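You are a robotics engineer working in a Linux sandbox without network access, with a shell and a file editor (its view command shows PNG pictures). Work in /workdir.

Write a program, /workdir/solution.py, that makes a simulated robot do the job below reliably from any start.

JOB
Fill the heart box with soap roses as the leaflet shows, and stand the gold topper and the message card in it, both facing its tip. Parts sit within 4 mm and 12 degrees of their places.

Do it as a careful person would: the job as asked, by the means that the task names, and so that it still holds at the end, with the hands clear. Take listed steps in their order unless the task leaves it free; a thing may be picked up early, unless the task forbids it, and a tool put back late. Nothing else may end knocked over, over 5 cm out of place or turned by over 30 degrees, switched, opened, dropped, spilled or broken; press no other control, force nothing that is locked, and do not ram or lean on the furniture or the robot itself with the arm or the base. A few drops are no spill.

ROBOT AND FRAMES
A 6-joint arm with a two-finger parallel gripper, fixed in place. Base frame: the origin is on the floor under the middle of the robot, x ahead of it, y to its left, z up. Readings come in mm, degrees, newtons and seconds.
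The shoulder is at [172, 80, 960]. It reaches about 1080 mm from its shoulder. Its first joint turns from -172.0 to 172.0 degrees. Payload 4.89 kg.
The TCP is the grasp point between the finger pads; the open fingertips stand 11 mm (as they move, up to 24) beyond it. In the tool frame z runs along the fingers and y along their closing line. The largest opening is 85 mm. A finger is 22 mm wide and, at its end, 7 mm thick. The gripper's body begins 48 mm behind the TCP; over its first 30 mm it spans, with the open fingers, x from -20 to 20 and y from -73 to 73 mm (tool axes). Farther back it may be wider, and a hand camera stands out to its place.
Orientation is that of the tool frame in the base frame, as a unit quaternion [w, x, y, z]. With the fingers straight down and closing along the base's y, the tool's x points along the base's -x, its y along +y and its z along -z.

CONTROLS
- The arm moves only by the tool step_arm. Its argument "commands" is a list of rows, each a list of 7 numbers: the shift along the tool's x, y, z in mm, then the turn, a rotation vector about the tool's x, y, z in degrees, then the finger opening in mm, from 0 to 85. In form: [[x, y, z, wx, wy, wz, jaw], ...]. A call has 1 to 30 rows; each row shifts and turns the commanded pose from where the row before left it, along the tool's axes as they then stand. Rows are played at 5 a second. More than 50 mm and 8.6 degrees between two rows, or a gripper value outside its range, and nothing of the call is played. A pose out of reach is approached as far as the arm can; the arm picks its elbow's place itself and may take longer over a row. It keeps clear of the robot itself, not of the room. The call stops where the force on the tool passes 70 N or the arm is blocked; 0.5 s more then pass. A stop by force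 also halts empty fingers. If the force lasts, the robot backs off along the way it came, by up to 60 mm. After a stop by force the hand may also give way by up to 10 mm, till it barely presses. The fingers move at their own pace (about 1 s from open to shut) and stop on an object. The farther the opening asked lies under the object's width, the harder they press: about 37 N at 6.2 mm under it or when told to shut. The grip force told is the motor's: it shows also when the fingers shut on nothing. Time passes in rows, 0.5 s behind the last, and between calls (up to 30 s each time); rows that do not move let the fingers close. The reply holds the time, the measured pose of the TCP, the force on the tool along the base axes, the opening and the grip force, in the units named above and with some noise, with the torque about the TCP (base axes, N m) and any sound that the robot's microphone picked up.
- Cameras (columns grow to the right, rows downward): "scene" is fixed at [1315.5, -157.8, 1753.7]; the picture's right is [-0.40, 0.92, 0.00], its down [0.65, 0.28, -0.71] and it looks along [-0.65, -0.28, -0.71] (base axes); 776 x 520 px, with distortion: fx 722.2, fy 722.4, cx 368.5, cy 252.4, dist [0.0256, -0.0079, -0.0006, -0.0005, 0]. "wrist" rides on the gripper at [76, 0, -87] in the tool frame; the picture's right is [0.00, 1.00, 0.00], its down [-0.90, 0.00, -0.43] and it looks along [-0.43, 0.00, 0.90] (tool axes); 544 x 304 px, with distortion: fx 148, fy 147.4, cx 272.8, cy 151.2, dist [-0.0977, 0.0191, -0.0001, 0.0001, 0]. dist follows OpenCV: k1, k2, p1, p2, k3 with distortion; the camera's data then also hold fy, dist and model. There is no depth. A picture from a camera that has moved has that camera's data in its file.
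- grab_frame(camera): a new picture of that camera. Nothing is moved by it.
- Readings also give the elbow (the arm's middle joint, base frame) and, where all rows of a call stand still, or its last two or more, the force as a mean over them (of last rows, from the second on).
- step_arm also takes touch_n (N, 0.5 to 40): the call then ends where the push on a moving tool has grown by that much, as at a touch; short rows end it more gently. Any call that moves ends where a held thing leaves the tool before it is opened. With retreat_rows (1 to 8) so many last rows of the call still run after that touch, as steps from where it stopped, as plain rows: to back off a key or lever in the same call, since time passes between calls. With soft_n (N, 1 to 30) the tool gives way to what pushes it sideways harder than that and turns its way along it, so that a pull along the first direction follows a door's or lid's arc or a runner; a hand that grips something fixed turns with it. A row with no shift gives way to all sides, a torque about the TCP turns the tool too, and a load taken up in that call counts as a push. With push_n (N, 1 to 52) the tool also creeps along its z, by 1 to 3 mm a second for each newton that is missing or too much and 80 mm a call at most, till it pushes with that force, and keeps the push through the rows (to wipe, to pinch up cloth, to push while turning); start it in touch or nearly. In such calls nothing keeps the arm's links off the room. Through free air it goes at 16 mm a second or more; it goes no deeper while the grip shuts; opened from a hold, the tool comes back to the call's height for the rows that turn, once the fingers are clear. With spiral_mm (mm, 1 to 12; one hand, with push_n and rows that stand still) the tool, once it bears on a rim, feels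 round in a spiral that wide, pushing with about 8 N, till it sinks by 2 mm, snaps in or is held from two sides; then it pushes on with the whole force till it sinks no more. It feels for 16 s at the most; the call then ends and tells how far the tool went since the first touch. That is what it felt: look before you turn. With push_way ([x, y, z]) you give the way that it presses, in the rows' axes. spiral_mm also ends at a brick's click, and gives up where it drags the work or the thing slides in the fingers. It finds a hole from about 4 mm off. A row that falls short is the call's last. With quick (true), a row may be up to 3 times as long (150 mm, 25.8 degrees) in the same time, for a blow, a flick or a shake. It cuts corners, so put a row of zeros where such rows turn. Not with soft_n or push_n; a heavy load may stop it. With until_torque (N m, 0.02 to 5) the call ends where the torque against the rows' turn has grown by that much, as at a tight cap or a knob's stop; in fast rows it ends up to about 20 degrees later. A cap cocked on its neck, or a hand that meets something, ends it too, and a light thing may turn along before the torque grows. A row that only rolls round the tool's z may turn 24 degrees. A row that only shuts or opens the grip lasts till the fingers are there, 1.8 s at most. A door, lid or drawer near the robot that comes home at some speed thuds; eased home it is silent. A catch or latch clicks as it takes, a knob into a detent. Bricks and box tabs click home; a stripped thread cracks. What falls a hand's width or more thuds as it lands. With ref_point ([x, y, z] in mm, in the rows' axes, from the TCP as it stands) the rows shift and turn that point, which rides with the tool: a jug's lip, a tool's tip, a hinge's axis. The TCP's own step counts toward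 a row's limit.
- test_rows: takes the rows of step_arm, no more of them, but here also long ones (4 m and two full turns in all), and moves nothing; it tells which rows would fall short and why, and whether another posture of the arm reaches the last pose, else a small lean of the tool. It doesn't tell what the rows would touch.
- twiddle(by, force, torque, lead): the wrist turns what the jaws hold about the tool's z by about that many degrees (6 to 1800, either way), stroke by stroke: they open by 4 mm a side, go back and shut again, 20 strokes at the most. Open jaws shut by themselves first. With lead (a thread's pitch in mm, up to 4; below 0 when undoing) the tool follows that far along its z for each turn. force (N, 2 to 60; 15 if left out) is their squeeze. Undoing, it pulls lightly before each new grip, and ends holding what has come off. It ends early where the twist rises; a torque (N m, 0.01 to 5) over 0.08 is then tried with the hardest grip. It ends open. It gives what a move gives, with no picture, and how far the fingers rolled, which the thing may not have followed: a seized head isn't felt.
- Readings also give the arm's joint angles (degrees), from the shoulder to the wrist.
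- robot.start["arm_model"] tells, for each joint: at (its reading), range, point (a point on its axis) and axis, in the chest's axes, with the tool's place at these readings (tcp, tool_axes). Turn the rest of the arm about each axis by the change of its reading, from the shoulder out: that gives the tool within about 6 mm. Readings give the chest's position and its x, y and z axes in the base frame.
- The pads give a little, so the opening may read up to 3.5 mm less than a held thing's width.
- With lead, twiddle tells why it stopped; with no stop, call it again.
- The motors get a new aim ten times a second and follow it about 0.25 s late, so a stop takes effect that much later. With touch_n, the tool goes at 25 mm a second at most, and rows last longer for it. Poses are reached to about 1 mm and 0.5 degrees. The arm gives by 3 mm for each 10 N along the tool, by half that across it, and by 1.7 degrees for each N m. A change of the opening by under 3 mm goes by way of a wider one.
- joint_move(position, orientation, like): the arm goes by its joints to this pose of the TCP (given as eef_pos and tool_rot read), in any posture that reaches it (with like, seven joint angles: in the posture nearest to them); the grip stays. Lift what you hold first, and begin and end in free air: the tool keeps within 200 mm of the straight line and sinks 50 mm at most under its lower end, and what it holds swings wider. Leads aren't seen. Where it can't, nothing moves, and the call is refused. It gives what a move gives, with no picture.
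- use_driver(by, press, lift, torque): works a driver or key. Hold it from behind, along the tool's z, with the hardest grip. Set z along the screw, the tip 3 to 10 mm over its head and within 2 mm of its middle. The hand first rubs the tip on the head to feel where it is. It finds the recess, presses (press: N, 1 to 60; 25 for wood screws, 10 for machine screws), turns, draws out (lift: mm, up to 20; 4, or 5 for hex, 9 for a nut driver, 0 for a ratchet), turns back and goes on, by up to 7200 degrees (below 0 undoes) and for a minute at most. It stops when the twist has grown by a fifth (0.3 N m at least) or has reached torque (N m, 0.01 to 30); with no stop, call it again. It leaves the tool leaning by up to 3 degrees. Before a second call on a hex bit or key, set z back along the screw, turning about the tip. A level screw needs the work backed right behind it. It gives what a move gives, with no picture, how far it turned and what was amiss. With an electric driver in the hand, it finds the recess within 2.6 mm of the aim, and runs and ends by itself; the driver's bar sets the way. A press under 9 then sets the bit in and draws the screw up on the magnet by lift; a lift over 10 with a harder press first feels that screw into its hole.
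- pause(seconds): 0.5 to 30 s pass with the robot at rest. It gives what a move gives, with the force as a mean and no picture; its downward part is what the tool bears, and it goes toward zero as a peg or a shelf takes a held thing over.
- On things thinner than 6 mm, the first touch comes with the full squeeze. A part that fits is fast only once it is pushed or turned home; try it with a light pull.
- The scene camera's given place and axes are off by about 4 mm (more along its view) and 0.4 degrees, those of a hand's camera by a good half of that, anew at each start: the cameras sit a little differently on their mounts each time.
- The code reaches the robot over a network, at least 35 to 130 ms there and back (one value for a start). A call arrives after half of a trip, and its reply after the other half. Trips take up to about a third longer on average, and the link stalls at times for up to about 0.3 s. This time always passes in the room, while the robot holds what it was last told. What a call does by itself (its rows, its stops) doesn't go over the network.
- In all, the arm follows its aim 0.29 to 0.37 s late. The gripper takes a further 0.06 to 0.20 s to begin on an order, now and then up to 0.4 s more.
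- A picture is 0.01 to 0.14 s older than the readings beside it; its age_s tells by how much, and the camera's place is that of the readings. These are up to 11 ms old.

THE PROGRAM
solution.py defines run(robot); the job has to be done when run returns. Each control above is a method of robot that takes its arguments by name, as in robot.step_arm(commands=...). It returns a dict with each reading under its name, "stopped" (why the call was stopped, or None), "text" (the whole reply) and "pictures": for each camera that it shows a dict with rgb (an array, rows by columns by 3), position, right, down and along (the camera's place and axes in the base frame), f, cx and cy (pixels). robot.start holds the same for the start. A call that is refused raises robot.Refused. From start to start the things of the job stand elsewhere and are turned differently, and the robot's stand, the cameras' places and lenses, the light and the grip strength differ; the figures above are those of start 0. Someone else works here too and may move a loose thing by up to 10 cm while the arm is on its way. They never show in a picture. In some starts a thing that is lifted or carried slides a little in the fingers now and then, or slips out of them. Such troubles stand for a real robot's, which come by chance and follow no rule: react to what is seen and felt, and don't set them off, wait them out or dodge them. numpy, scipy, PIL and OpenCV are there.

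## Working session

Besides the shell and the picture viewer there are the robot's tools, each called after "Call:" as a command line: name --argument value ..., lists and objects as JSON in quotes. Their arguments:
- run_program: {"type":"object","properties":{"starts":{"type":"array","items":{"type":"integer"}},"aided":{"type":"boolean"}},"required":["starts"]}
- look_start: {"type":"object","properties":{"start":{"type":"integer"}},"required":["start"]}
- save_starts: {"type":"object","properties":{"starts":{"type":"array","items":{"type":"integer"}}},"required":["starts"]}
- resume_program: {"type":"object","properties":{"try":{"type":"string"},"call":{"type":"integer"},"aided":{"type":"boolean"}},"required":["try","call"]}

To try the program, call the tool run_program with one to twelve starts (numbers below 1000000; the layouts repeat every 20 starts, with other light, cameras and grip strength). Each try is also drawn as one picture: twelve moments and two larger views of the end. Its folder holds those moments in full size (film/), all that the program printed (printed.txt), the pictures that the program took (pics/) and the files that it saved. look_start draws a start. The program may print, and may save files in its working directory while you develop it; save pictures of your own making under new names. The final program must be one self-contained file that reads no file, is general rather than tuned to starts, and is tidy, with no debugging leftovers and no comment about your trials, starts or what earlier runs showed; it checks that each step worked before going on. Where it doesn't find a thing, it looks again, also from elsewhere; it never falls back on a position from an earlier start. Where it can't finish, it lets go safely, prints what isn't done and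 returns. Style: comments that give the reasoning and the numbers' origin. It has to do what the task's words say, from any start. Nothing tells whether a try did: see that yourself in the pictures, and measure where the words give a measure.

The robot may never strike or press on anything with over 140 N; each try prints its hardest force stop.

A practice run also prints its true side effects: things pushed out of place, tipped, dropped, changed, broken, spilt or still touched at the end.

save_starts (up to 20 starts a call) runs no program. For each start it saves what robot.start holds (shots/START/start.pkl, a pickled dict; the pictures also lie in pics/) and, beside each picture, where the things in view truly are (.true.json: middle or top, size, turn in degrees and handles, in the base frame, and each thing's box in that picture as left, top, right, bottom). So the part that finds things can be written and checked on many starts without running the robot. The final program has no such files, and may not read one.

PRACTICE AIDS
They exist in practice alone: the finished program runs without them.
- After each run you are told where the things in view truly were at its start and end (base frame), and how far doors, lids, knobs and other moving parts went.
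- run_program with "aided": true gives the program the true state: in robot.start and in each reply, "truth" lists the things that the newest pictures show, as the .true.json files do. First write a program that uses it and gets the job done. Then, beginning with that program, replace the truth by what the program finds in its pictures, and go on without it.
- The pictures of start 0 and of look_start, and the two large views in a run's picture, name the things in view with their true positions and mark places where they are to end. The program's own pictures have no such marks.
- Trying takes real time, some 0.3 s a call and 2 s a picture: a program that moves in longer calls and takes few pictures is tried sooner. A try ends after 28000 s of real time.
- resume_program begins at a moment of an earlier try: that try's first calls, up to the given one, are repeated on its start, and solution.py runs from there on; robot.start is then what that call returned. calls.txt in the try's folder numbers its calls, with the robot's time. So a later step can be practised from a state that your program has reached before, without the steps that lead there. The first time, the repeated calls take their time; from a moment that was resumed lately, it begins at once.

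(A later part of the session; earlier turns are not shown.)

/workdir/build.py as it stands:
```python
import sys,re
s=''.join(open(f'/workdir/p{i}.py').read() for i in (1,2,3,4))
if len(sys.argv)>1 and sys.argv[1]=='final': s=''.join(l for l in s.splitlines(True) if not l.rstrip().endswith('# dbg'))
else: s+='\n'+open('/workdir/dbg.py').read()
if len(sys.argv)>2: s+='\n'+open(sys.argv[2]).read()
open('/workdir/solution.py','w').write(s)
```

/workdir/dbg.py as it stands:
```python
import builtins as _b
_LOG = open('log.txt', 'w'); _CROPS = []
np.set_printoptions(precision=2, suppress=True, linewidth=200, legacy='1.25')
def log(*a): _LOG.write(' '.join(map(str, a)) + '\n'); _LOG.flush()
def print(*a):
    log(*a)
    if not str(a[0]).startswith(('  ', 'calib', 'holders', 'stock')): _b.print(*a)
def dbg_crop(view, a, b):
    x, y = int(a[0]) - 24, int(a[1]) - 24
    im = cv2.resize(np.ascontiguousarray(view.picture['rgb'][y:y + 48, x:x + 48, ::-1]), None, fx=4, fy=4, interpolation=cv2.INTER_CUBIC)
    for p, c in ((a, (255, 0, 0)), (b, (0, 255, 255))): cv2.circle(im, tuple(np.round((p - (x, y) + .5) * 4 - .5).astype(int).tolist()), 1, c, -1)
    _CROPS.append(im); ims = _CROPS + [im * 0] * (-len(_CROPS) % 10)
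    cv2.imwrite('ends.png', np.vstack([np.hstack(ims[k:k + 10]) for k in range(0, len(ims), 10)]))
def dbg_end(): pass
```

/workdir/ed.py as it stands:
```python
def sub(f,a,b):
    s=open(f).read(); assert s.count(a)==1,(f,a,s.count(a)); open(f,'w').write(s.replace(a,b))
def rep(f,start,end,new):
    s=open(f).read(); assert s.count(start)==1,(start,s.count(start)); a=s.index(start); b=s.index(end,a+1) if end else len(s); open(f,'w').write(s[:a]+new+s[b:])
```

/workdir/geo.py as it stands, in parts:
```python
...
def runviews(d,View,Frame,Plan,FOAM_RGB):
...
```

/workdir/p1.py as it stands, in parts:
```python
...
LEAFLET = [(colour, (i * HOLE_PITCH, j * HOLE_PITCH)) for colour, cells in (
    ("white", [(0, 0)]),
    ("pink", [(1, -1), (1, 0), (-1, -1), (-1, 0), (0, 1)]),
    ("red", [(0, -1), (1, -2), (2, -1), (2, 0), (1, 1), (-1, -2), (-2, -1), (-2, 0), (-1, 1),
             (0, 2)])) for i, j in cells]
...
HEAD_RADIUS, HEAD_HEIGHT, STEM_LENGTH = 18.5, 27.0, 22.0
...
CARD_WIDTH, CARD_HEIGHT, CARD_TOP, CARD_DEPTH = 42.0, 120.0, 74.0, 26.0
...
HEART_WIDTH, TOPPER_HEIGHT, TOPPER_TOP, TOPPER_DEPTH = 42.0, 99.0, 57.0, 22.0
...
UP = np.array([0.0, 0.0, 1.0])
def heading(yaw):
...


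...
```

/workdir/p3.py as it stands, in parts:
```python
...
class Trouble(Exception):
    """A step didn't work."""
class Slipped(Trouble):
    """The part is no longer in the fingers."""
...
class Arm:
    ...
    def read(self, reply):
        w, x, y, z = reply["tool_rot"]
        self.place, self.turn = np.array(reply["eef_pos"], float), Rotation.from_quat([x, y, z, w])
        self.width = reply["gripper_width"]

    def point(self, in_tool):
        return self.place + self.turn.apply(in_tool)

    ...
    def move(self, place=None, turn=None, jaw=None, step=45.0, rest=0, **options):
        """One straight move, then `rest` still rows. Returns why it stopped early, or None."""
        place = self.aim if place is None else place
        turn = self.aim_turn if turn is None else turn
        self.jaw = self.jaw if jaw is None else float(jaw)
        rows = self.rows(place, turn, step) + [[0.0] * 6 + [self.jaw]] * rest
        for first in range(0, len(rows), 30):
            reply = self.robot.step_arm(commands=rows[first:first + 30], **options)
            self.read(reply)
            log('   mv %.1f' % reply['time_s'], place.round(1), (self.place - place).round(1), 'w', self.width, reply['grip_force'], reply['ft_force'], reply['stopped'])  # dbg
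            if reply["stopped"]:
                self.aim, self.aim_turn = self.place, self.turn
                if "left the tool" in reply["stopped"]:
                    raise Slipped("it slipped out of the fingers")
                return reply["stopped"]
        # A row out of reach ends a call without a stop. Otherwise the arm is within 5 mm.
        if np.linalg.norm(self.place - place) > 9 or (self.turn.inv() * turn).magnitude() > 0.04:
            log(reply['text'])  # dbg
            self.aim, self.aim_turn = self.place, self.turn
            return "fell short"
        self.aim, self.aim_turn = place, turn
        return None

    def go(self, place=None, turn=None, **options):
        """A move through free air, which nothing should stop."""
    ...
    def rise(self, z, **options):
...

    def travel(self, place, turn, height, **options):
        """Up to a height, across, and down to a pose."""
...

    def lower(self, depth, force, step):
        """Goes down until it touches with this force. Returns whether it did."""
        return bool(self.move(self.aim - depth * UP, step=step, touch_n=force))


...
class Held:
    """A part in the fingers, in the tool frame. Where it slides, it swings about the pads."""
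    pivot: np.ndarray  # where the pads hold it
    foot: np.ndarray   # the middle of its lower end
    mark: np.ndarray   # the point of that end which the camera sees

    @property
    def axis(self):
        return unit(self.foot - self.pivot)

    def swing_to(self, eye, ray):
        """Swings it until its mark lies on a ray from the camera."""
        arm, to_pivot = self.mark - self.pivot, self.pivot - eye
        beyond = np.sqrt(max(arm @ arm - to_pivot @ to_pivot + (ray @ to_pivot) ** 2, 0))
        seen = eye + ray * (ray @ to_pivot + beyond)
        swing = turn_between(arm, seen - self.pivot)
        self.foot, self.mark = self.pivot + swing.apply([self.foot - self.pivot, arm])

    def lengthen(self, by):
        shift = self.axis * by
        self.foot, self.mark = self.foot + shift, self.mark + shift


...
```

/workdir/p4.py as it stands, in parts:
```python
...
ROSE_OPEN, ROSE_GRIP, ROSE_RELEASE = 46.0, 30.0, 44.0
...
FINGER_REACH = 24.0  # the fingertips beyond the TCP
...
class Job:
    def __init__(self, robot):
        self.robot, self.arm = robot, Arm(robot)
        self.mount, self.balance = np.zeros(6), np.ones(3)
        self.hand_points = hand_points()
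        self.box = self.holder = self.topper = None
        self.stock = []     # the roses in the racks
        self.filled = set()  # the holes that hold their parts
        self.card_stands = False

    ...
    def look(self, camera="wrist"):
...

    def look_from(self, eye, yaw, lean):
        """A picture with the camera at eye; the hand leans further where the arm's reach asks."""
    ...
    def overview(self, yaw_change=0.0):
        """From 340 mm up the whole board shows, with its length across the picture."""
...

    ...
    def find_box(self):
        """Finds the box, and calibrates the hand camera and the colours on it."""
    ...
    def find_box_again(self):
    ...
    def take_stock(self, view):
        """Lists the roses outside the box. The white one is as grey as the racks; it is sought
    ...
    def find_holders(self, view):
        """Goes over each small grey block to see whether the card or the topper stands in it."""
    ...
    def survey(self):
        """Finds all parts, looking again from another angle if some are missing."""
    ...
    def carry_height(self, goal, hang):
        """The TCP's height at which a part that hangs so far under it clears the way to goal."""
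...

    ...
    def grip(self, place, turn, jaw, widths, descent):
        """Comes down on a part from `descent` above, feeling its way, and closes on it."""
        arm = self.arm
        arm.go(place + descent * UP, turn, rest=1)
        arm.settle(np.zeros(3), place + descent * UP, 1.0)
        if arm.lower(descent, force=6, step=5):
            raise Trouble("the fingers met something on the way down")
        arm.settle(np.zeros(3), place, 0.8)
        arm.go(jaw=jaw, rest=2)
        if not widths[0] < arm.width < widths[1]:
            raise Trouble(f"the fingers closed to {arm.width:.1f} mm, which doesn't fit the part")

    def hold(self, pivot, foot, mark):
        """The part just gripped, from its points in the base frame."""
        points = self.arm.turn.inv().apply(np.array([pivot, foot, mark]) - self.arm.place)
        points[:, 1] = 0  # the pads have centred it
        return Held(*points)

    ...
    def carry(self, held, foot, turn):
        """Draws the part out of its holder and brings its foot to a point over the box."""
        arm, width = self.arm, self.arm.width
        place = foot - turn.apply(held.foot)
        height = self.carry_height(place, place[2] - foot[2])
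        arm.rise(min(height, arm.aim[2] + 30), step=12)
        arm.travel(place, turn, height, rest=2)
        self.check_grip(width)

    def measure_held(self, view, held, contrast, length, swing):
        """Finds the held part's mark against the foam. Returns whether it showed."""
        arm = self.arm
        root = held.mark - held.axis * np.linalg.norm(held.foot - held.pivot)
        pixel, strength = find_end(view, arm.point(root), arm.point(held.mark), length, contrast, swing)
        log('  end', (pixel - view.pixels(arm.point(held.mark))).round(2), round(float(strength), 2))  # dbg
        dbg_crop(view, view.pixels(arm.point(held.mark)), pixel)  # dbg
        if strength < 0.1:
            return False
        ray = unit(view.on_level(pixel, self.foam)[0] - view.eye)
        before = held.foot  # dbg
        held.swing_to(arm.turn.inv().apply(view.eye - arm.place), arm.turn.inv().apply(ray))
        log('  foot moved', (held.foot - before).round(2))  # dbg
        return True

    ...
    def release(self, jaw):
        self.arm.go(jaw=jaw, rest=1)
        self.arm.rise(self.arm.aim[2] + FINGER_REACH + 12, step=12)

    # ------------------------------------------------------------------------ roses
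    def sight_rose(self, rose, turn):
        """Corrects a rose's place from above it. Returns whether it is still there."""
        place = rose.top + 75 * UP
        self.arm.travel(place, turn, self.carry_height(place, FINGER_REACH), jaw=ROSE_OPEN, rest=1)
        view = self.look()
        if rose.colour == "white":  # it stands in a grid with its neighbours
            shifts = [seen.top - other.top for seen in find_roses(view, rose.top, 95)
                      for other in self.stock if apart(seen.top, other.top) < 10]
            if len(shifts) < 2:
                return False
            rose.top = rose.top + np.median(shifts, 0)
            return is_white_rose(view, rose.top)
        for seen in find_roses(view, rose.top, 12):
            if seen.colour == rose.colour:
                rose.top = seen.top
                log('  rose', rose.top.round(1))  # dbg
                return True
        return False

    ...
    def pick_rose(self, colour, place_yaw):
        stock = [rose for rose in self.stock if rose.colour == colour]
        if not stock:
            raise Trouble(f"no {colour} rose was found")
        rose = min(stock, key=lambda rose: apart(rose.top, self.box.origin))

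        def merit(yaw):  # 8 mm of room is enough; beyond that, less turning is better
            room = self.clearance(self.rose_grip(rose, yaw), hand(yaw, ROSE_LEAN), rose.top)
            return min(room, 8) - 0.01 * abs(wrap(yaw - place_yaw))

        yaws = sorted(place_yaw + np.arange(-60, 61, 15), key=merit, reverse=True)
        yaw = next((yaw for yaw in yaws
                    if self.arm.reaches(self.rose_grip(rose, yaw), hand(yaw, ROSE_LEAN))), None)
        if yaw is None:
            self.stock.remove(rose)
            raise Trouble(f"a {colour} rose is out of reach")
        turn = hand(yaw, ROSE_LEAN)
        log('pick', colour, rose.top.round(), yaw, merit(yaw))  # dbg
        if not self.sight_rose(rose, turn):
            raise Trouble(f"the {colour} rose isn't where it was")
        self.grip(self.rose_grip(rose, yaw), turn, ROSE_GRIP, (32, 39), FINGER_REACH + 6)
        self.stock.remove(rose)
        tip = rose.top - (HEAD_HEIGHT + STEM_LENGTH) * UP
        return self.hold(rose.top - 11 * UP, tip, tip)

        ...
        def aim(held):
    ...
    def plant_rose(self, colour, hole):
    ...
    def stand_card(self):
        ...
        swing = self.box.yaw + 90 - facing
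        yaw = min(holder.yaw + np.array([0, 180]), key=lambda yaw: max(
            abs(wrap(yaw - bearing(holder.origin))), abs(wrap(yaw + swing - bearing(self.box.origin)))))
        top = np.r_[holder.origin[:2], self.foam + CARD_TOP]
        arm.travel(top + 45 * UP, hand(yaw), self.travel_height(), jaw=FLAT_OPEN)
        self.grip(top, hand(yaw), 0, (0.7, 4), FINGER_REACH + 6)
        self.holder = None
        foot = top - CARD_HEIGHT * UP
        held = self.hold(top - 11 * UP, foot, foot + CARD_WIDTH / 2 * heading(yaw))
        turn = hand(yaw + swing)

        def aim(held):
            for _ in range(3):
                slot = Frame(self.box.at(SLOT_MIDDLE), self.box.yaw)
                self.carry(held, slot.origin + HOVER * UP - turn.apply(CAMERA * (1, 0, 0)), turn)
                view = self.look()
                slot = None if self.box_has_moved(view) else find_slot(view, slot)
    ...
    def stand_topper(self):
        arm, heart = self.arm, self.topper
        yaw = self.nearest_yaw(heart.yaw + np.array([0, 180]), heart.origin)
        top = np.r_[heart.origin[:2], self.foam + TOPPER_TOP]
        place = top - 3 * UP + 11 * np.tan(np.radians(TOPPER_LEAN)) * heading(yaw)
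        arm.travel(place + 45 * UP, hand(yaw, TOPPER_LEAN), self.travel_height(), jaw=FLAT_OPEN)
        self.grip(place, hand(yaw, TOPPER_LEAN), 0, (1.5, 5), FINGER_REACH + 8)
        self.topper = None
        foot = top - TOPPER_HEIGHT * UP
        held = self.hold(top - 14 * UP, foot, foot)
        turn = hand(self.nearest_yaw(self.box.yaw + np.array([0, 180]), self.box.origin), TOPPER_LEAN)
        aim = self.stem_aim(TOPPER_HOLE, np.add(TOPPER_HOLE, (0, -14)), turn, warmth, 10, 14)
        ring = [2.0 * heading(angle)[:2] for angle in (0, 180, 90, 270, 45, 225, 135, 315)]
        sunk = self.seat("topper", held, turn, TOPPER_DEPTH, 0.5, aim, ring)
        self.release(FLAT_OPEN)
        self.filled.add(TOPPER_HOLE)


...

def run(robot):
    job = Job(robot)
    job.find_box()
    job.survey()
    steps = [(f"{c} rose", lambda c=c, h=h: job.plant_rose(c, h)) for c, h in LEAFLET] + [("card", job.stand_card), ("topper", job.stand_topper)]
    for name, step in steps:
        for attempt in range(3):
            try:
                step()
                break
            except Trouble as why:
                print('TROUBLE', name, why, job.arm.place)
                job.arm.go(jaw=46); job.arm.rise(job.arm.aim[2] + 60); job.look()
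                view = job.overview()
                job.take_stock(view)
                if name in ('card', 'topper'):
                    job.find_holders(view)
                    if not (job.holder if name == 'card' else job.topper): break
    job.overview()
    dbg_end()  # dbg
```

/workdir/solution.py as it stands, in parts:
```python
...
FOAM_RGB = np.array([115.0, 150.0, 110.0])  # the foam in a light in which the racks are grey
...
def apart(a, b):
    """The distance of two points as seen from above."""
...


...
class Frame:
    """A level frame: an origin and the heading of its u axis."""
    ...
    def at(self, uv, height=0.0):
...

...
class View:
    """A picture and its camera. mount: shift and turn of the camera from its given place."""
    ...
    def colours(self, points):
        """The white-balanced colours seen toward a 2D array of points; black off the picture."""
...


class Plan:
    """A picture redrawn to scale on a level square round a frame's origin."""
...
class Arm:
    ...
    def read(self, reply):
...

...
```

```bash
cd /workdir && python3 - <<'E'
from ed import *
sub('p3.py','''        self.width = reply["gripper_width"]
''','''        self.width = reply["gripper_width"]
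        self.force, self.torque = np.array(reply["ft_force"]), np.array(reply["torque"])
''')
sub('p3.py',"reply['ft_force'], reply['stopped'])","reply['ft_force'], reply['torque'], str(reply['stopped'])[:45])")
sub('p3.py','''    def lower(self, depth''','''    def draw_out(self, length):
        """Lifts a gripped part out of its holder. The board is loose and would come along with
        a part that binds, so at 3 N the hand stops and gives way to the twist and side load."""
        top = self.aim[2] + length
        for _ in range(6):
            if not self.move(np.r_[self.aim[:2], top], step=3, touch_n=3):
                return
            self.go(rest=3)
            print('binds', self.force, self.torque)  # dbg
            twist = np.radians(np.clip(5 * self.torque[2], -1, 1))
            self.go(self.aim + np.r_[np.clip(0.3 * self.force[:2], -1, 1), -0.5],
                    Rotation.from_rotvec(twist * UP) * self.aim_turn, rest=1)
        raise Trouble("it is stuck in its holder")

    def lower(self, depth''')
rep('p4.py','    def hold(self','    def measure_held','''    def take(self, pivot, foot, mark, depth):
        """Draws out the part just gripped. Its points are given in the base frame."""
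        arm = self.arm
        points = arm.turn.inv().apply(np.array([pivot, foot, mark]) - arm.place)
        points[:, 1] = 0  # the pads have centred it
        self.held = Held(*points, arm.width, arm.point(points[1]), arm.aim_turn)
        arm.draw_out(depth + 2)
        return self.held

    def check_grip(self):
        if self.arm.width < self.held.width - 1.0:
            raise Slipped("it slipped out of the fingers")

    def carry(self, held, foot, turn):
        """Brings the held part's foot to a point, over whatever stands on the way."""
        place = foot - turn.apply(held.foot)
        self.arm.travel(place, turn, self.carry_height(place, place[2] - foot[2]), rest=2)
        self.check_grip()

''')
sub('p3.py','''    mark: np.ndarray   # the point of that end which the camera sees
''','''    mark: np.ndarray   # the point of that end which the camera sees
    width: float       # the opening at which it was gripped
    home: np.ndarray   # where its foot stood, in the base frame, and
    home_turn: Rotation  # how the hand was turned there
''')
sub('p4.py',"arm, width = self.arm, self.arm.width\n        over","arm = self.arm\n        over")
sub('p4.py',"        self.check_grip(width)\n        sunk","        self.check_grip()\n        sunk")
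sub('p4.py',"self.hold(rose.top - 11 * UP, tip, tip)","self.take(rose.top - 11 * UP, tip, tip, STEM_LENGTH)")
sub('p4.py',"self.hold(top - 11 * UP, foot, foot + CARD_WIDTH / 2 * heading(yaw))","self.take(top - 11 * UP, foot, foot + CARD_WIDTH / 2 * heading(yaw), 16)")
sub('p4.py',"self.hold(top - 14 * UP, foot, foot)","self.take(top - 14 * UP, foot, foot, TOPPER_DEPTH)")
sub('p4.py',"self.box = self.holder = self.topper = None\n        self.stock","self.box = self.holder = self.topper = self.held = None\n        self.stock")
sub('p4.py','''        self.arm.go(jaw=jaw, rest=1)
''','''        self.arm.go(jaw=jaw, rest=1)
        self.held = None
''')
sub('p4.py','''        place = rose.top + 75 * UP
        self.arm.travel(place, turn, self.carry_height(place, FINGER_REACH), jaw=ROSE_OPEN, rest=1)
''','''        # From this height the fingers clear the card too, should the board have been moved.
        place = np.r_[rose.top[:2], self.foam + CARD_TOP + FINGER_REACH + 6]
        self.arm.travel(place, turn, place[2], jaw=ROSE_OPEN, rest=1)
''')
rep('p4.py','def run(robot)',None,'''def run(robot):
    job = Job(robot)
    job.find_box()
    job.survey()
    steps = [(f"{c} rose", lambda c=c, h=h: job.plant_rose(c, h)) for c, h in LEAFLET] + [("card", job.stand_card), ("topper", job.stand_topper)]
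    for name, step in steps:
        for attempt in range(2):
            try:
                step()
                break
            except Trouble as why:
                print('TROUBLE', name, why, job.arm.place)
                job.arm.rise(job.arm.aim[2] + 40); job.look(); job.look('scene')
                if job.held and not isinstance(why, Slipped): return
                job.held = None
                job.arm.go(jaw=46)
                job.find_box_again()
                view = job.overview()
                job.take_stock(view)
                job.find_holders(view)
                if name in ('card', 'topper'):
                    if not (job.holder if name == 'card' else job.topper): break
    job.look_from(job.box.origin + 150 * heading(job.box.yaw + 90) + 260 * UP, job.box.yaw + 90, 0)
    dbg_end()  # dbg
''')
E
python3 build.py
```

```text
(no output)
```

Call:
run_program --starts '[0,1,4]'

```text
start 0: the program ran to its end; ended at 690 s after 479 calls; force stops 0; side effects: none; picture: runs/014_start0/film.png
truly, at the start (base frame, mm): red soap rose middle [700.0, -580.0, 776.0], turned 180.0 degrees; red soap rose middle [816.0, -580.0, 776.0], turned 180.0 degrees; red soap rose middle [758.0, -522.0, 776.0], turned 180.0 degrees; pink soap rose middle [758.0, -580.0, 776.0], turned 180.0 degrees; red soap rose middle [700.0, -464.0, 776.0], turned 180.0 degrees; pink soap rose middle [816.0, -522.0, 776.0], turned 180.0 degrees; red soap rose middle [816.0, -464.0, 776.0], turned 180.0 degrees; red soap rose middle [262.0, -580.0, 776.0], turned 180.0 degrees; pink soap rose middle [320.0, -580.0, 776.0], turned 180.0 degrees; white soap rose middle [700.0, -522.0, 776.0], turned 180.0 degrees; pink soap rose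 middle [262.0, -522.0, 776.0], turned 180.0 degrees; red soap rose middle [204.0, -580.0, 776.0], turned 180.0 degrees; red soap rose middle [204.0, -522.0, 776.0], turned 180.0 degrees; pink soap rose middle [262.0, -464.0, 776.0], turned 180.0 degrees; red soap rose middle [320.0, -464.0, 776.0], turned 180.0 degrees; red soap rose middle [204.0, -464.0, 776.0], turned 180.0 degrees
truly, at the end (base frame, mm): red soap rose middle [598.0, -531.0, 796.0], turned -180.0 degrees; red soap rose middle [505.0, -389.0, 796.0], turned 180.0 degrees; red soap rose middle [599.0, -483.0, 796.0], turned -180.0 degrees; pink soap rose middle [457.0, -484.0, 796.0], turned 180.0 degrees; red soap rose middle [551.0, -577.0, 796.0], turned -135.0 degrees; pink soap rose middle [505.0, -437.0, 796.0], turned 135.0 degrees; red soap rose middle [410.0, -483.0, 796.0], turned 180.0 degrees; red soap rose middle [551.0, -437.0, 796.0], turned 165.0 degrees; pink soap rose middle [552.0, -530.0, 796.0], turned 180.0 degrees; white soap rose middle [504.0, -483.0, 796.0], turned 180.0 degrees; pink soap rose middle [457.0, -530.0, 796.0], turned 180.0 degrees; red soap rose middle [458.0, -436.0, 796.0], turned 180.0 degrees; red soap rose middle [410.0, -530.0, 796.0], turned -180.0 degrees; pink soap rose middle [551.0, -483.0, 796.0], turned 120.0 degrees; red soap rose middle [505.0, -531.0, 796.0], turned -120.0 degrees; red soap rose middle [457.0, -577.0, 796.0], turned 180.0 degrees
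pink(-47.0, -47.0) try 1 sunk 20.5 tilt 7.4
binds [-1.6 -1.6  0.7] [-0.08  0.05  0.01]
card try 1 sunk 25.8 tilt 0.4

start 1: the program ran to its end; ended at 627 s after 442 calls; force stops 0; side effects: none; picture: runs/014_start1/film.png
truly, at the start (base frame, mm): red soap rose middle [700.0, -580.0, 776.0], turned 180.0 degrees; red soap rose middle [816.0, -580.0, 776.0], turned 180.0 degrees; red soap rose middle [758.0, -522.0, 776.0], turned 180.0 degrees; pink soap rose middle [758.0, -580.0, 776.0], turned 180.0 degrees; red soap rose middle [700.0, -464.0, 776.0], turned 180.0 degrees; pink soap rose middle [816.0, -522.0, 776.0], turned 180.0 degrees; red soap rose middle [816.0, -464.0, 776.0], turned 180.0 degrees; red soap rose middle [262.0, -580.0, 776.0], turned 180.0 degrees; pink soap rose middle [320.0, -580.0, 776.0], turned 180.0 degrees; white soap rose middle [700.0, -522.0, 776.0], turned 180.0 degrees; pink soap rose middle [262.0, -522.0, 776.0], turned 180.0 degrees; red soap rose middle [204.0, -580.0, 776.0], turned 180.0 degrees; red soap rose middle [204.0, -522.0, 776.0], turned 180.0 degrees; pink soap rose middle [262.0, -464.0, 776.0], turned 180.0 degrees; red soap rose middle [320.0, -464.0, 776.0], turned 180.0 degrees; red soap rose middle [204.0, -464.0, 776.0], turned 180.0 degrees
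truly, at the end (base frame, mm): red soap rose middle [603.0, -526.0, 796.0], turned -180.0 degrees; red soap rose middle [508.0, -387.0, 796.0], turned -180.0 degrees; red soap rose middle [603.0, -479.0, 796.0], turned -180.0 degrees; pink soap rose middle [463.0, -481.0, 796.0], turned -180.0 degrees; red soap rose middle [557.0, -574.0, 796.0], turned 119.0 degrees; pink soap rose middle [509.0, -434.0, 796.0], turned -180.0 degrees; red soap rose middle [416.0, -480.0, 796.0], turned -180.0 degrees; red soap rose middle [556.0, -432.0, 796.0], turned 164.0 degrees; pink soap rose middle [557.0, -527.0, 796.0], turned 180.0 degrees; white soap rose middle [510.0, -480.0, 796.0], turned -179.0 degrees; pink soap rose middle [463.0, -528.0, 796.0], turned -180.0 degrees; red soap rose middle [463.0, -434.0, 796.0], turned -179.0 degrees; red soap rose middle [416.0, -528.0, 796.0], turned -180.0 degrees; pink soap rose middle [556.0, -480.0, 796.0], turned 120.0 degrees; red soap rose middle [509.0, -528.0, 796.0], turned -120.0 degrees; red soap rose middle [462.0, -574.0, 796.0], turned 180.0 degrees
red(0.0, -47.0) try 0 sunk 20.6 tilt 11.6
red(-94.0, 0.0) try 0 sunk 20.1 tilt 13.7
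red(-47.0, 47.0) try 1 sunk 21.4 tilt 2.0
card try 0 sunk 21.8 tilt 0.6

start 4: the program ran to its end; ended at 696 s after 505 calls; force stops 0; side effects: none; picture: runs/014_start4/film.png
truly, at the start (base frame, mm): red soap rose middle [700.0, -580.0, 776.0], turned 180.0 degrees; red soap rose middle [816.0, -580.0, 776.0], turned 180.0 degrees; red soap rose middle [758.0, -522.0, 776.0], turned 180.0 degrees; pink soap rose middle [758.0, -580.0, 776.0], turned 180.0 degrees; red soap rose middle [700.0, -464.0, 776.0], turned 180.0 degrees; pink soap rose middle [816.0, -522.0, 776.0], turned 180.0 degrees; red soap rose middle [816.0, -464.0, 776.0], turned 180.0 degrees; red soap rose middle [262.0, -580.0, 776.0], turned 180.0 degrees; pink soap rose middle [320.0, -580.0, 776.0], turned 180.0 degrees; white soap rose middle [700.0, -522.0, 776.0], turned 180.0 degrees; pink soap rose middle [262.0, -522.0, 776.0], turned 180.0 degrees; red soap rose middle [204.0, -580.0, 776.0], turned 180.0 degrees; red soap rose middle [204.0, -522.0, 776.0], turned 180.0 degrees; pink soap rose middle [262.0, -464.0, 776.0], turned 180.0 degrees; red soap rose middle [320.0, -464.0, 776.0], turned 180.0 degrees; red soap rose middle [204.0, -464.0, 776.0], turned 180.0 degrees
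truly, at the end (base frame, mm): red soap rose middle [599.0, -527.0, 796.0], turned -179.0 degrees; red soap rose middle [502.0, -387.0, 796.0], turned 180.0 degrees; red soap rose middle [597.0, -480.0, 796.0], turned -180.0 degrees; pink soap rose middle [457.0, -481.0, 796.0], turned 180.0 degrees; red soap rose middle [552.0, -574.0, 796.0], turned 120.0 degrees; pink soap rose middle [504.0, -435.0, 796.0], turned -180.0 degrees; red soap rose middle [410.0, -483.0, 796.0], turned -180.0 degrees; red soap rose middle [550.0, -433.0, 796.0], turned 165.0 degrees; pink soap rose middle [551.0, -527.0, 796.0], turned 180.0 degrees; white soap rose middle [504.0, -481.0, 796.0], turned -179.0 degrees; pink soap rose middle [458.0, -528.0, 796.0], turned -180.0 degrees; red soap rose middle [456.0, -434.0, 796.0], turned -180.0 degrees; red soap rose middle [411.0, -529.0, 796.0], turned -179.0 degrees; pink soap rose middle [551.0, -480.0, 796.0], turned 120.0 degrees; red soap rose middle [504.0, -529.0, 796.0], turned -120.0 degrees; red soap rose middle [458.0, -575.0, 796.0], turned -180.0 degrees
binds [-2.9  0.  -0.5] [-0.03  0.08 -0.03]
red(0.0, 94.0) try 1 sunk 21.5 tilt 8.4
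card try 2 sunk 25.9 tilt 1.7
```

```bash
cd /workdir && python3 - <<'E'
import cv2,glob,numpy as np
A=[cv2.imread(f'runs/014_start{s}/ends.png') for s in (0,1,4)]
cv2.imwrite('v/a.png',np.vstack(A))
B=[cv2.imread(f'runs/014_start{s}/film.png')[600:1000] for s in (0,1,4)]
cv2.imwrite('v/b.png',np.vstack(B))
E
for s in 0 1 4; do echo == $s; sed -n '/message/,$p' runs/014_start$s/log.txt | grep -v "   mv" | tr '\n' ';' | cut -c1-1200; echo; done; sed -n '/message/,$p' runs/014_start1/log.txt | grep -B4 "card try" | cut -c1-150
```

```text
== 0
  message 1.02 1.22;  moved? 0.457 0.457;  slot [-21.5  19. ] 1.49 -0.31 0.39;  end [-0.21 -0.81] 0.19;  foot moved [ 1.3  -0.28 -0.  ];  aimed [-0.01  0.25  0.31];  sunk 0.1 [-0.1 -1.3 -0.1];  moved? 0.455 0.455;  slot [-21.5  20.5] 1.32 -0.65 0.43;  end [-0.23  0.17] 0.11;  foot moved [-0.28 -0.33 -0.  ];  aimed [-0.04 -0.61 -0.4 ];  sunk 25.8 [  1.    0.2 -25.8];card try 1 sunk 25.8 tilt 0.4;  moved? 0.283 0.283;  end [-0.33  0.47] 0.24;  foot moved [-0.68 -0.43  0.25];  hole [ 414.63 -571.7   794.18] [ 0. -0. -0.] 1;  aimed [-0.17 -0.05 -0.8 ];  sunk 22.0 [  0.5  -0.  -22. ];

== 1
  message 1.0 1.15;  moved? 0.453 0.453;  slot [-21.5  20. ] -0.06 0.41 0.53;  end [-0.02 -0.62] 0.23;  foot moved [ 0.96 -0.03 -0.01];  aimed [ 0.05 -0.22  0.  ];  sunk 21.8 [  0.3  -0.9 -21.8];card try 0 sunk 21.8 tilt 0.6;  moved? 0.266 0.266;  end [0.62 1.02] 0.27;  foot moved [-1.44  0.79  0.5 ];  hole [ 421.41 -568.39  794.22] [-0.  0.  0.] 1;  aimed [-0.31  0.08  0.43];  sunk 22.0 [ -1.1   0.2 -22. ];

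== 4
  message 1.01 1.12;  moved? 0.457 0.457;  slot [-19.4  22. ] 0.92 0.41 0.63;  end [-0.42  1.58] 0.08;  aimed [-0.41 -0.21 -0.5 ];  sunk -0.1 [ 0.6 -0.1  0.1];  moved? 0.454 0.454;  slot [-18.7  23. ] 0.78 0.09 0.62;  end [-0.42  1.78] 0.08;  aimed [ 0.15 -0.57 -0.1 ];  sunk 0.1 [ 0.9 -0.3 -0.1];  moved? 0.455 0.455;  slot [-18.5  22.5] 0.73 0.52 0.6;  end [0.58 1.98] 0.18;  foot moved [-3.1   0.8  -0.05];  aimed [-0.04 -0.73  0.15];  sunk 25.9 [ -1.3  -0.3 -25.9];card try 2 sunk 25.9 tilt 1.7;  moved? 0.28 0.28;  end [-0.24  0.56] 0.29;  foot moved [-0.78 -0.3   0.28];  hole [ 417.07 -570.89  794.34] [0. 0. 0.] 1;  aimed [-0.09  0.61  0.51];  sunk 22.1 [ -0.7  -0.2 -22.1];

  aimed [ 0.05 -0.22  0.  ]
   mv 587.9 [ 513.2 -563.4  910.3] [-0.5  0.6 -2.6] w 1.9 35.4 [0.6, 0.6, 0.9] [0.0, -0.02, 0.01] None
   mv 590.6 [ 513.2 -563.4  886.3] [-0.7  0.2  5.7] w 1.9 34.6 [0.0, 0.4, -1.1] [0.01, 0.01, 0.0] stopped in row 10: the force on the tool chan
  sunk 21.8 [  0.3  -0.9 -21.8]
card try 0 sunk 21.8 tilt 0.6
```

View /workdir/v/a.png

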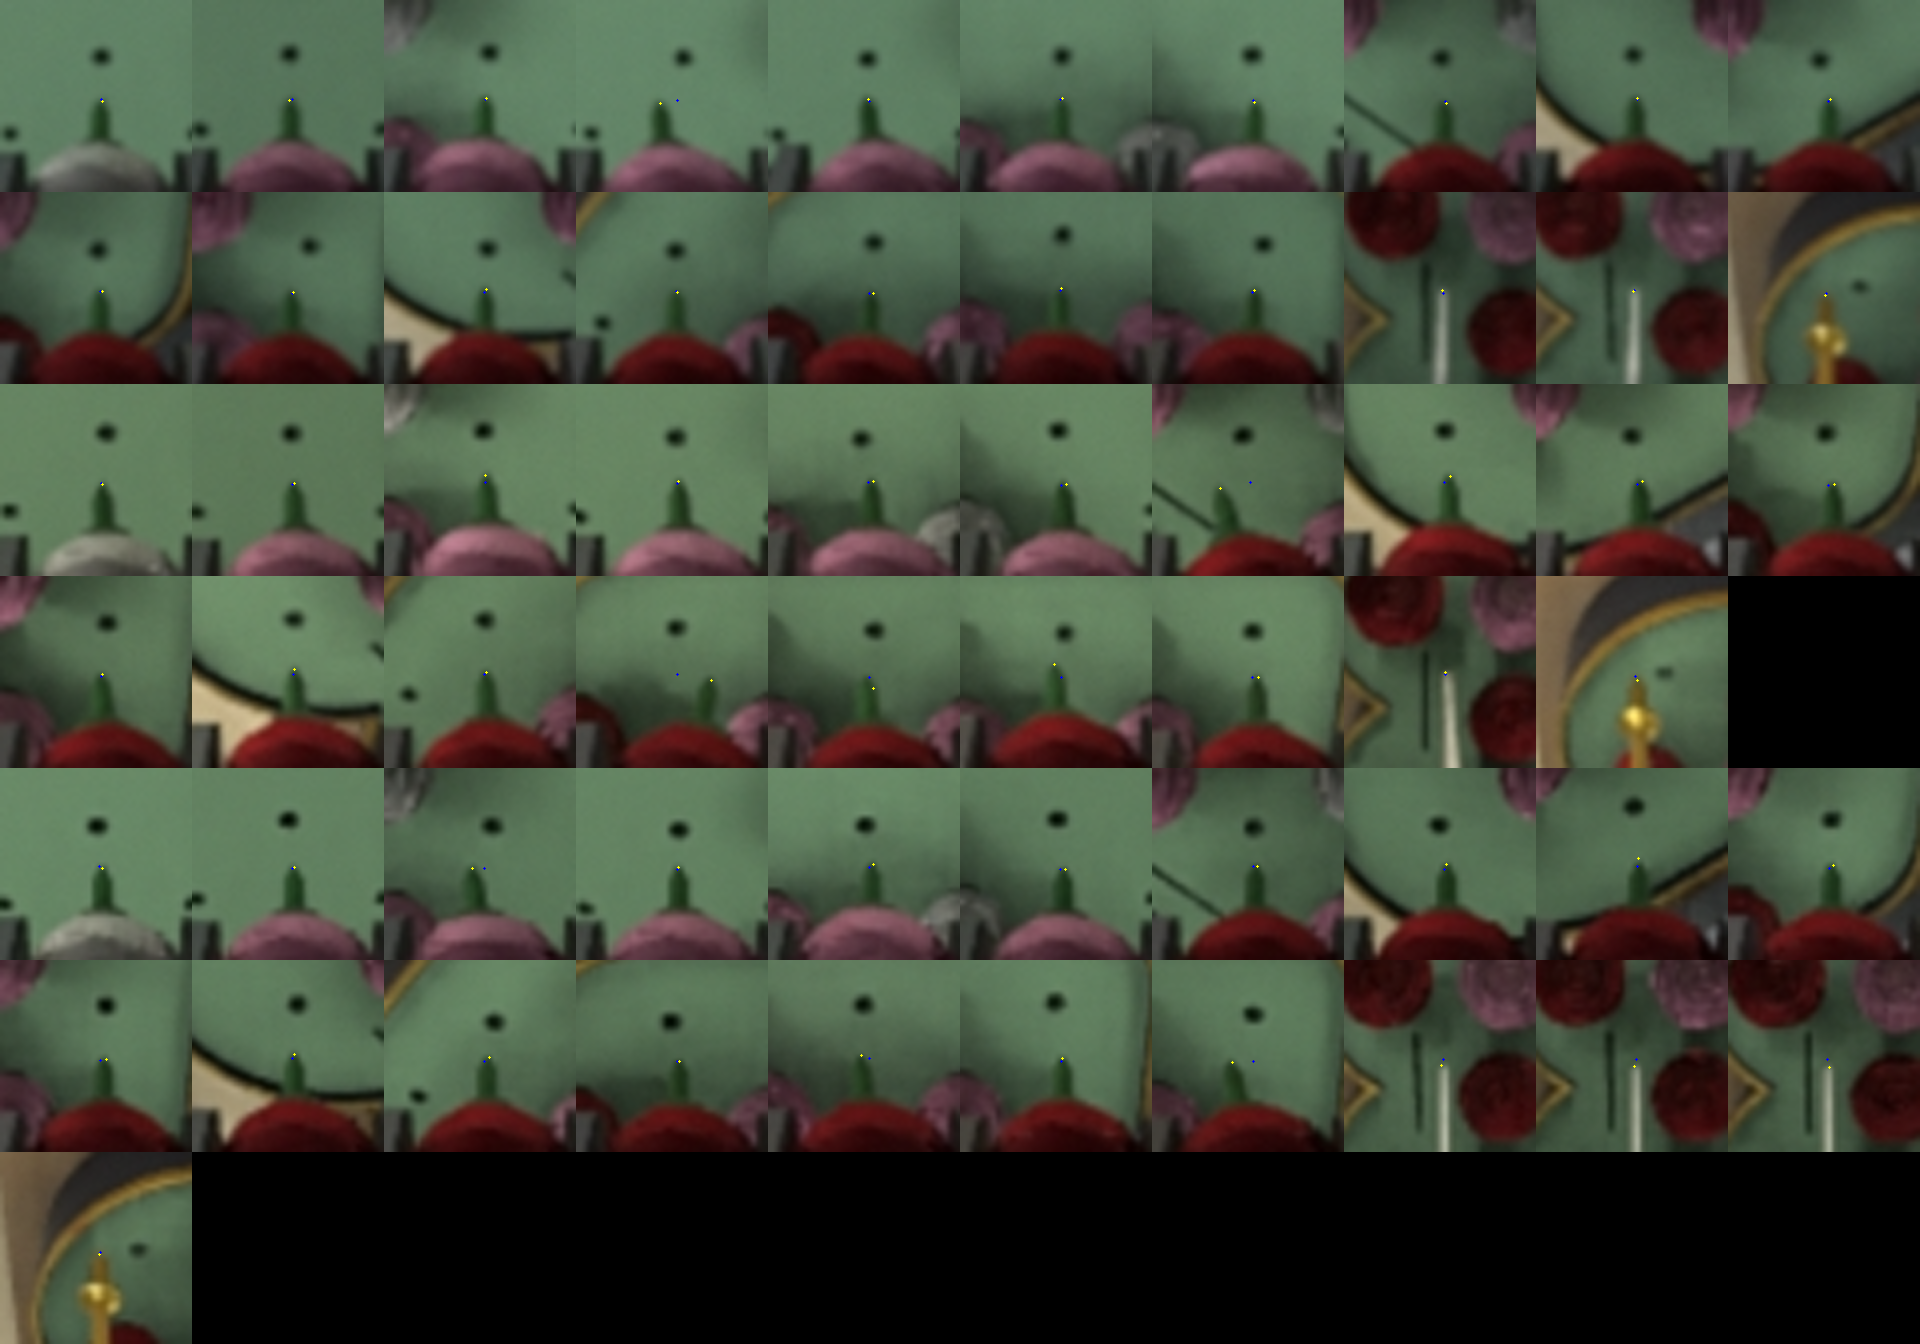

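View /workdir/v/b.png

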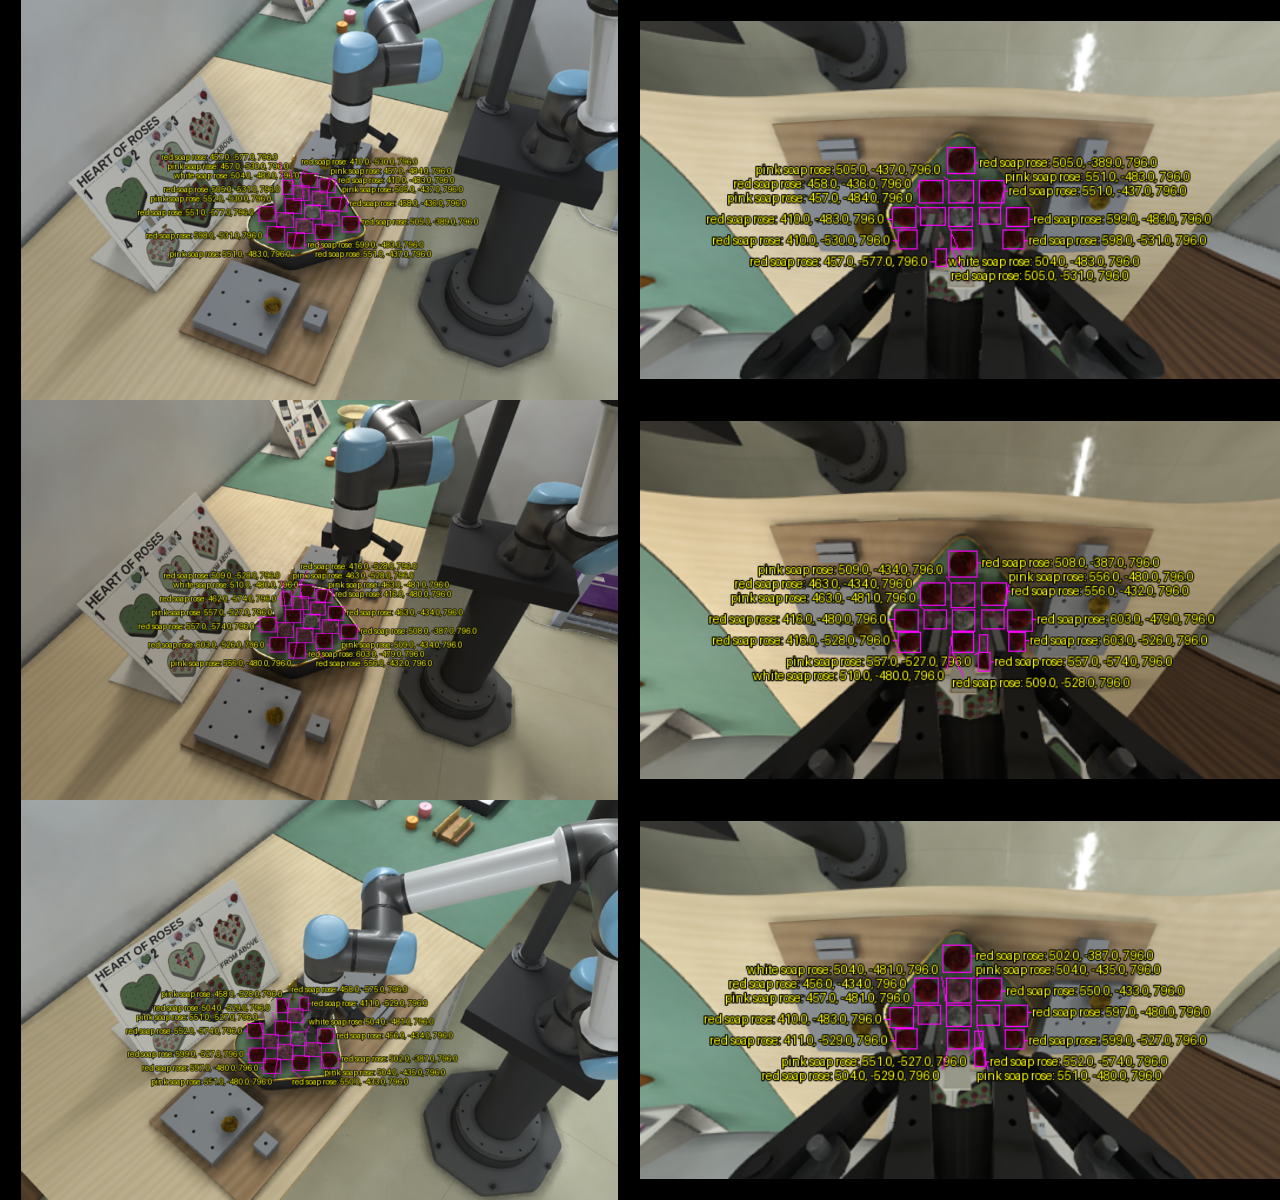

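```bash
cd /workdir; cat > t.py <<'E'
exec(open('solution.py').read()); print=log
import geo,pickle
ims=[]
def stat(v,name,o=(285,-380,852)):
    across, up = np.meshgrid(np.arange(-26, 26, 0.25), np.arange(-24, 24, 0.25))
    w=Frame(np.array(o,float),0)
    rgb = v.colours(w.at(np.stack([across, 0 * across], -1)) + up[..., None] * UP)
    ims.append(rgb[::-1,::-1].clip(0,255).astype(np.uint8))
    m=(abs(across)<14)&(up>-14)&(up<6)
    r=((rgb[...,0]+rgb[...,2])/2/rgb[...,1])[m]; a,b=np.percentile(r,[30,97]); _b.print(name,v.eye,round(a,2),round(b/a,3))
for d in ['runs/012_start2']+sorted(geo.glob.glob('runs/014*')):
    V,box,F=geo.runviews(d,View,Frame,Plan,FOAM_RGB)
    for v in V:
        if apart(v.eye,(285,-270))<25: stat(v,d)
    for v in V:
        if apart(v.eye,(255,-515))<15: stat(v,d+' back'); break
M=pickle.load(open('M.pkl','rb'))
for s in [1,8,9,14,17,26]:
    m,o,y=M[s]; box=Frame(o,y)
    L=lambda n:pickle.load(open(f'runs/009_start{s}/{n}.pkl','rb'))
    p=Plan(View(L('o0'),m),box,60,2); bal=FOAM_RGB/np.median(p.rgb.reshape(-1,3),0)
    stat(View(L('k0'),m,bal),s)
ims+=[ims[0]*0]*(-len(ims)%7)
cv2.imwrite('v/a.png',np.vstack([np.hstack(ims[k:k+7]) for k in range(0,len(ims),7)])[:,:,::-1])
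E
python3 t.py
```

```text
runs/012_start2 [ 275.3  -272.78 1000.82] 0.96 1.149
runs/012_start2 back [ 253.49 -518.32  946.63] 1.0 1.0
runs/014_start0 [ 288.06 -268.78 1010.83] 0.96 1.14
runs/014_start0 back [ 255.86 -513.71  973.01] 1.0 1.0
runs/014_start1 [ 279.61 -267.81 1001.56] 0.95 1.14
runs/014_start1 back [ 251.12 -514.54  965.1 ] 1.0 1.0
runs/014_start4 [ 288.85 -271.7  1004.06] 0.95 1.142
runs/014_start4 back [ 255.77 -512.16  969.  ] 1.0 1.0
1 [ 275.88 -249.64  999.46] 0.95 1.182
8 [ 280.46 -253.11  999.  ] 0.94 1.259
9 [ 277.31 -246.29 1001.51] 0.95 1.217
14 [ 281.95 -251.01 1002.64] 0.96 1.194
17 [ 279.14 -244.79 1002.76] 0.96 1.154
26 [ 283.53 -241.72 1002.94] 0.96 1.196
```

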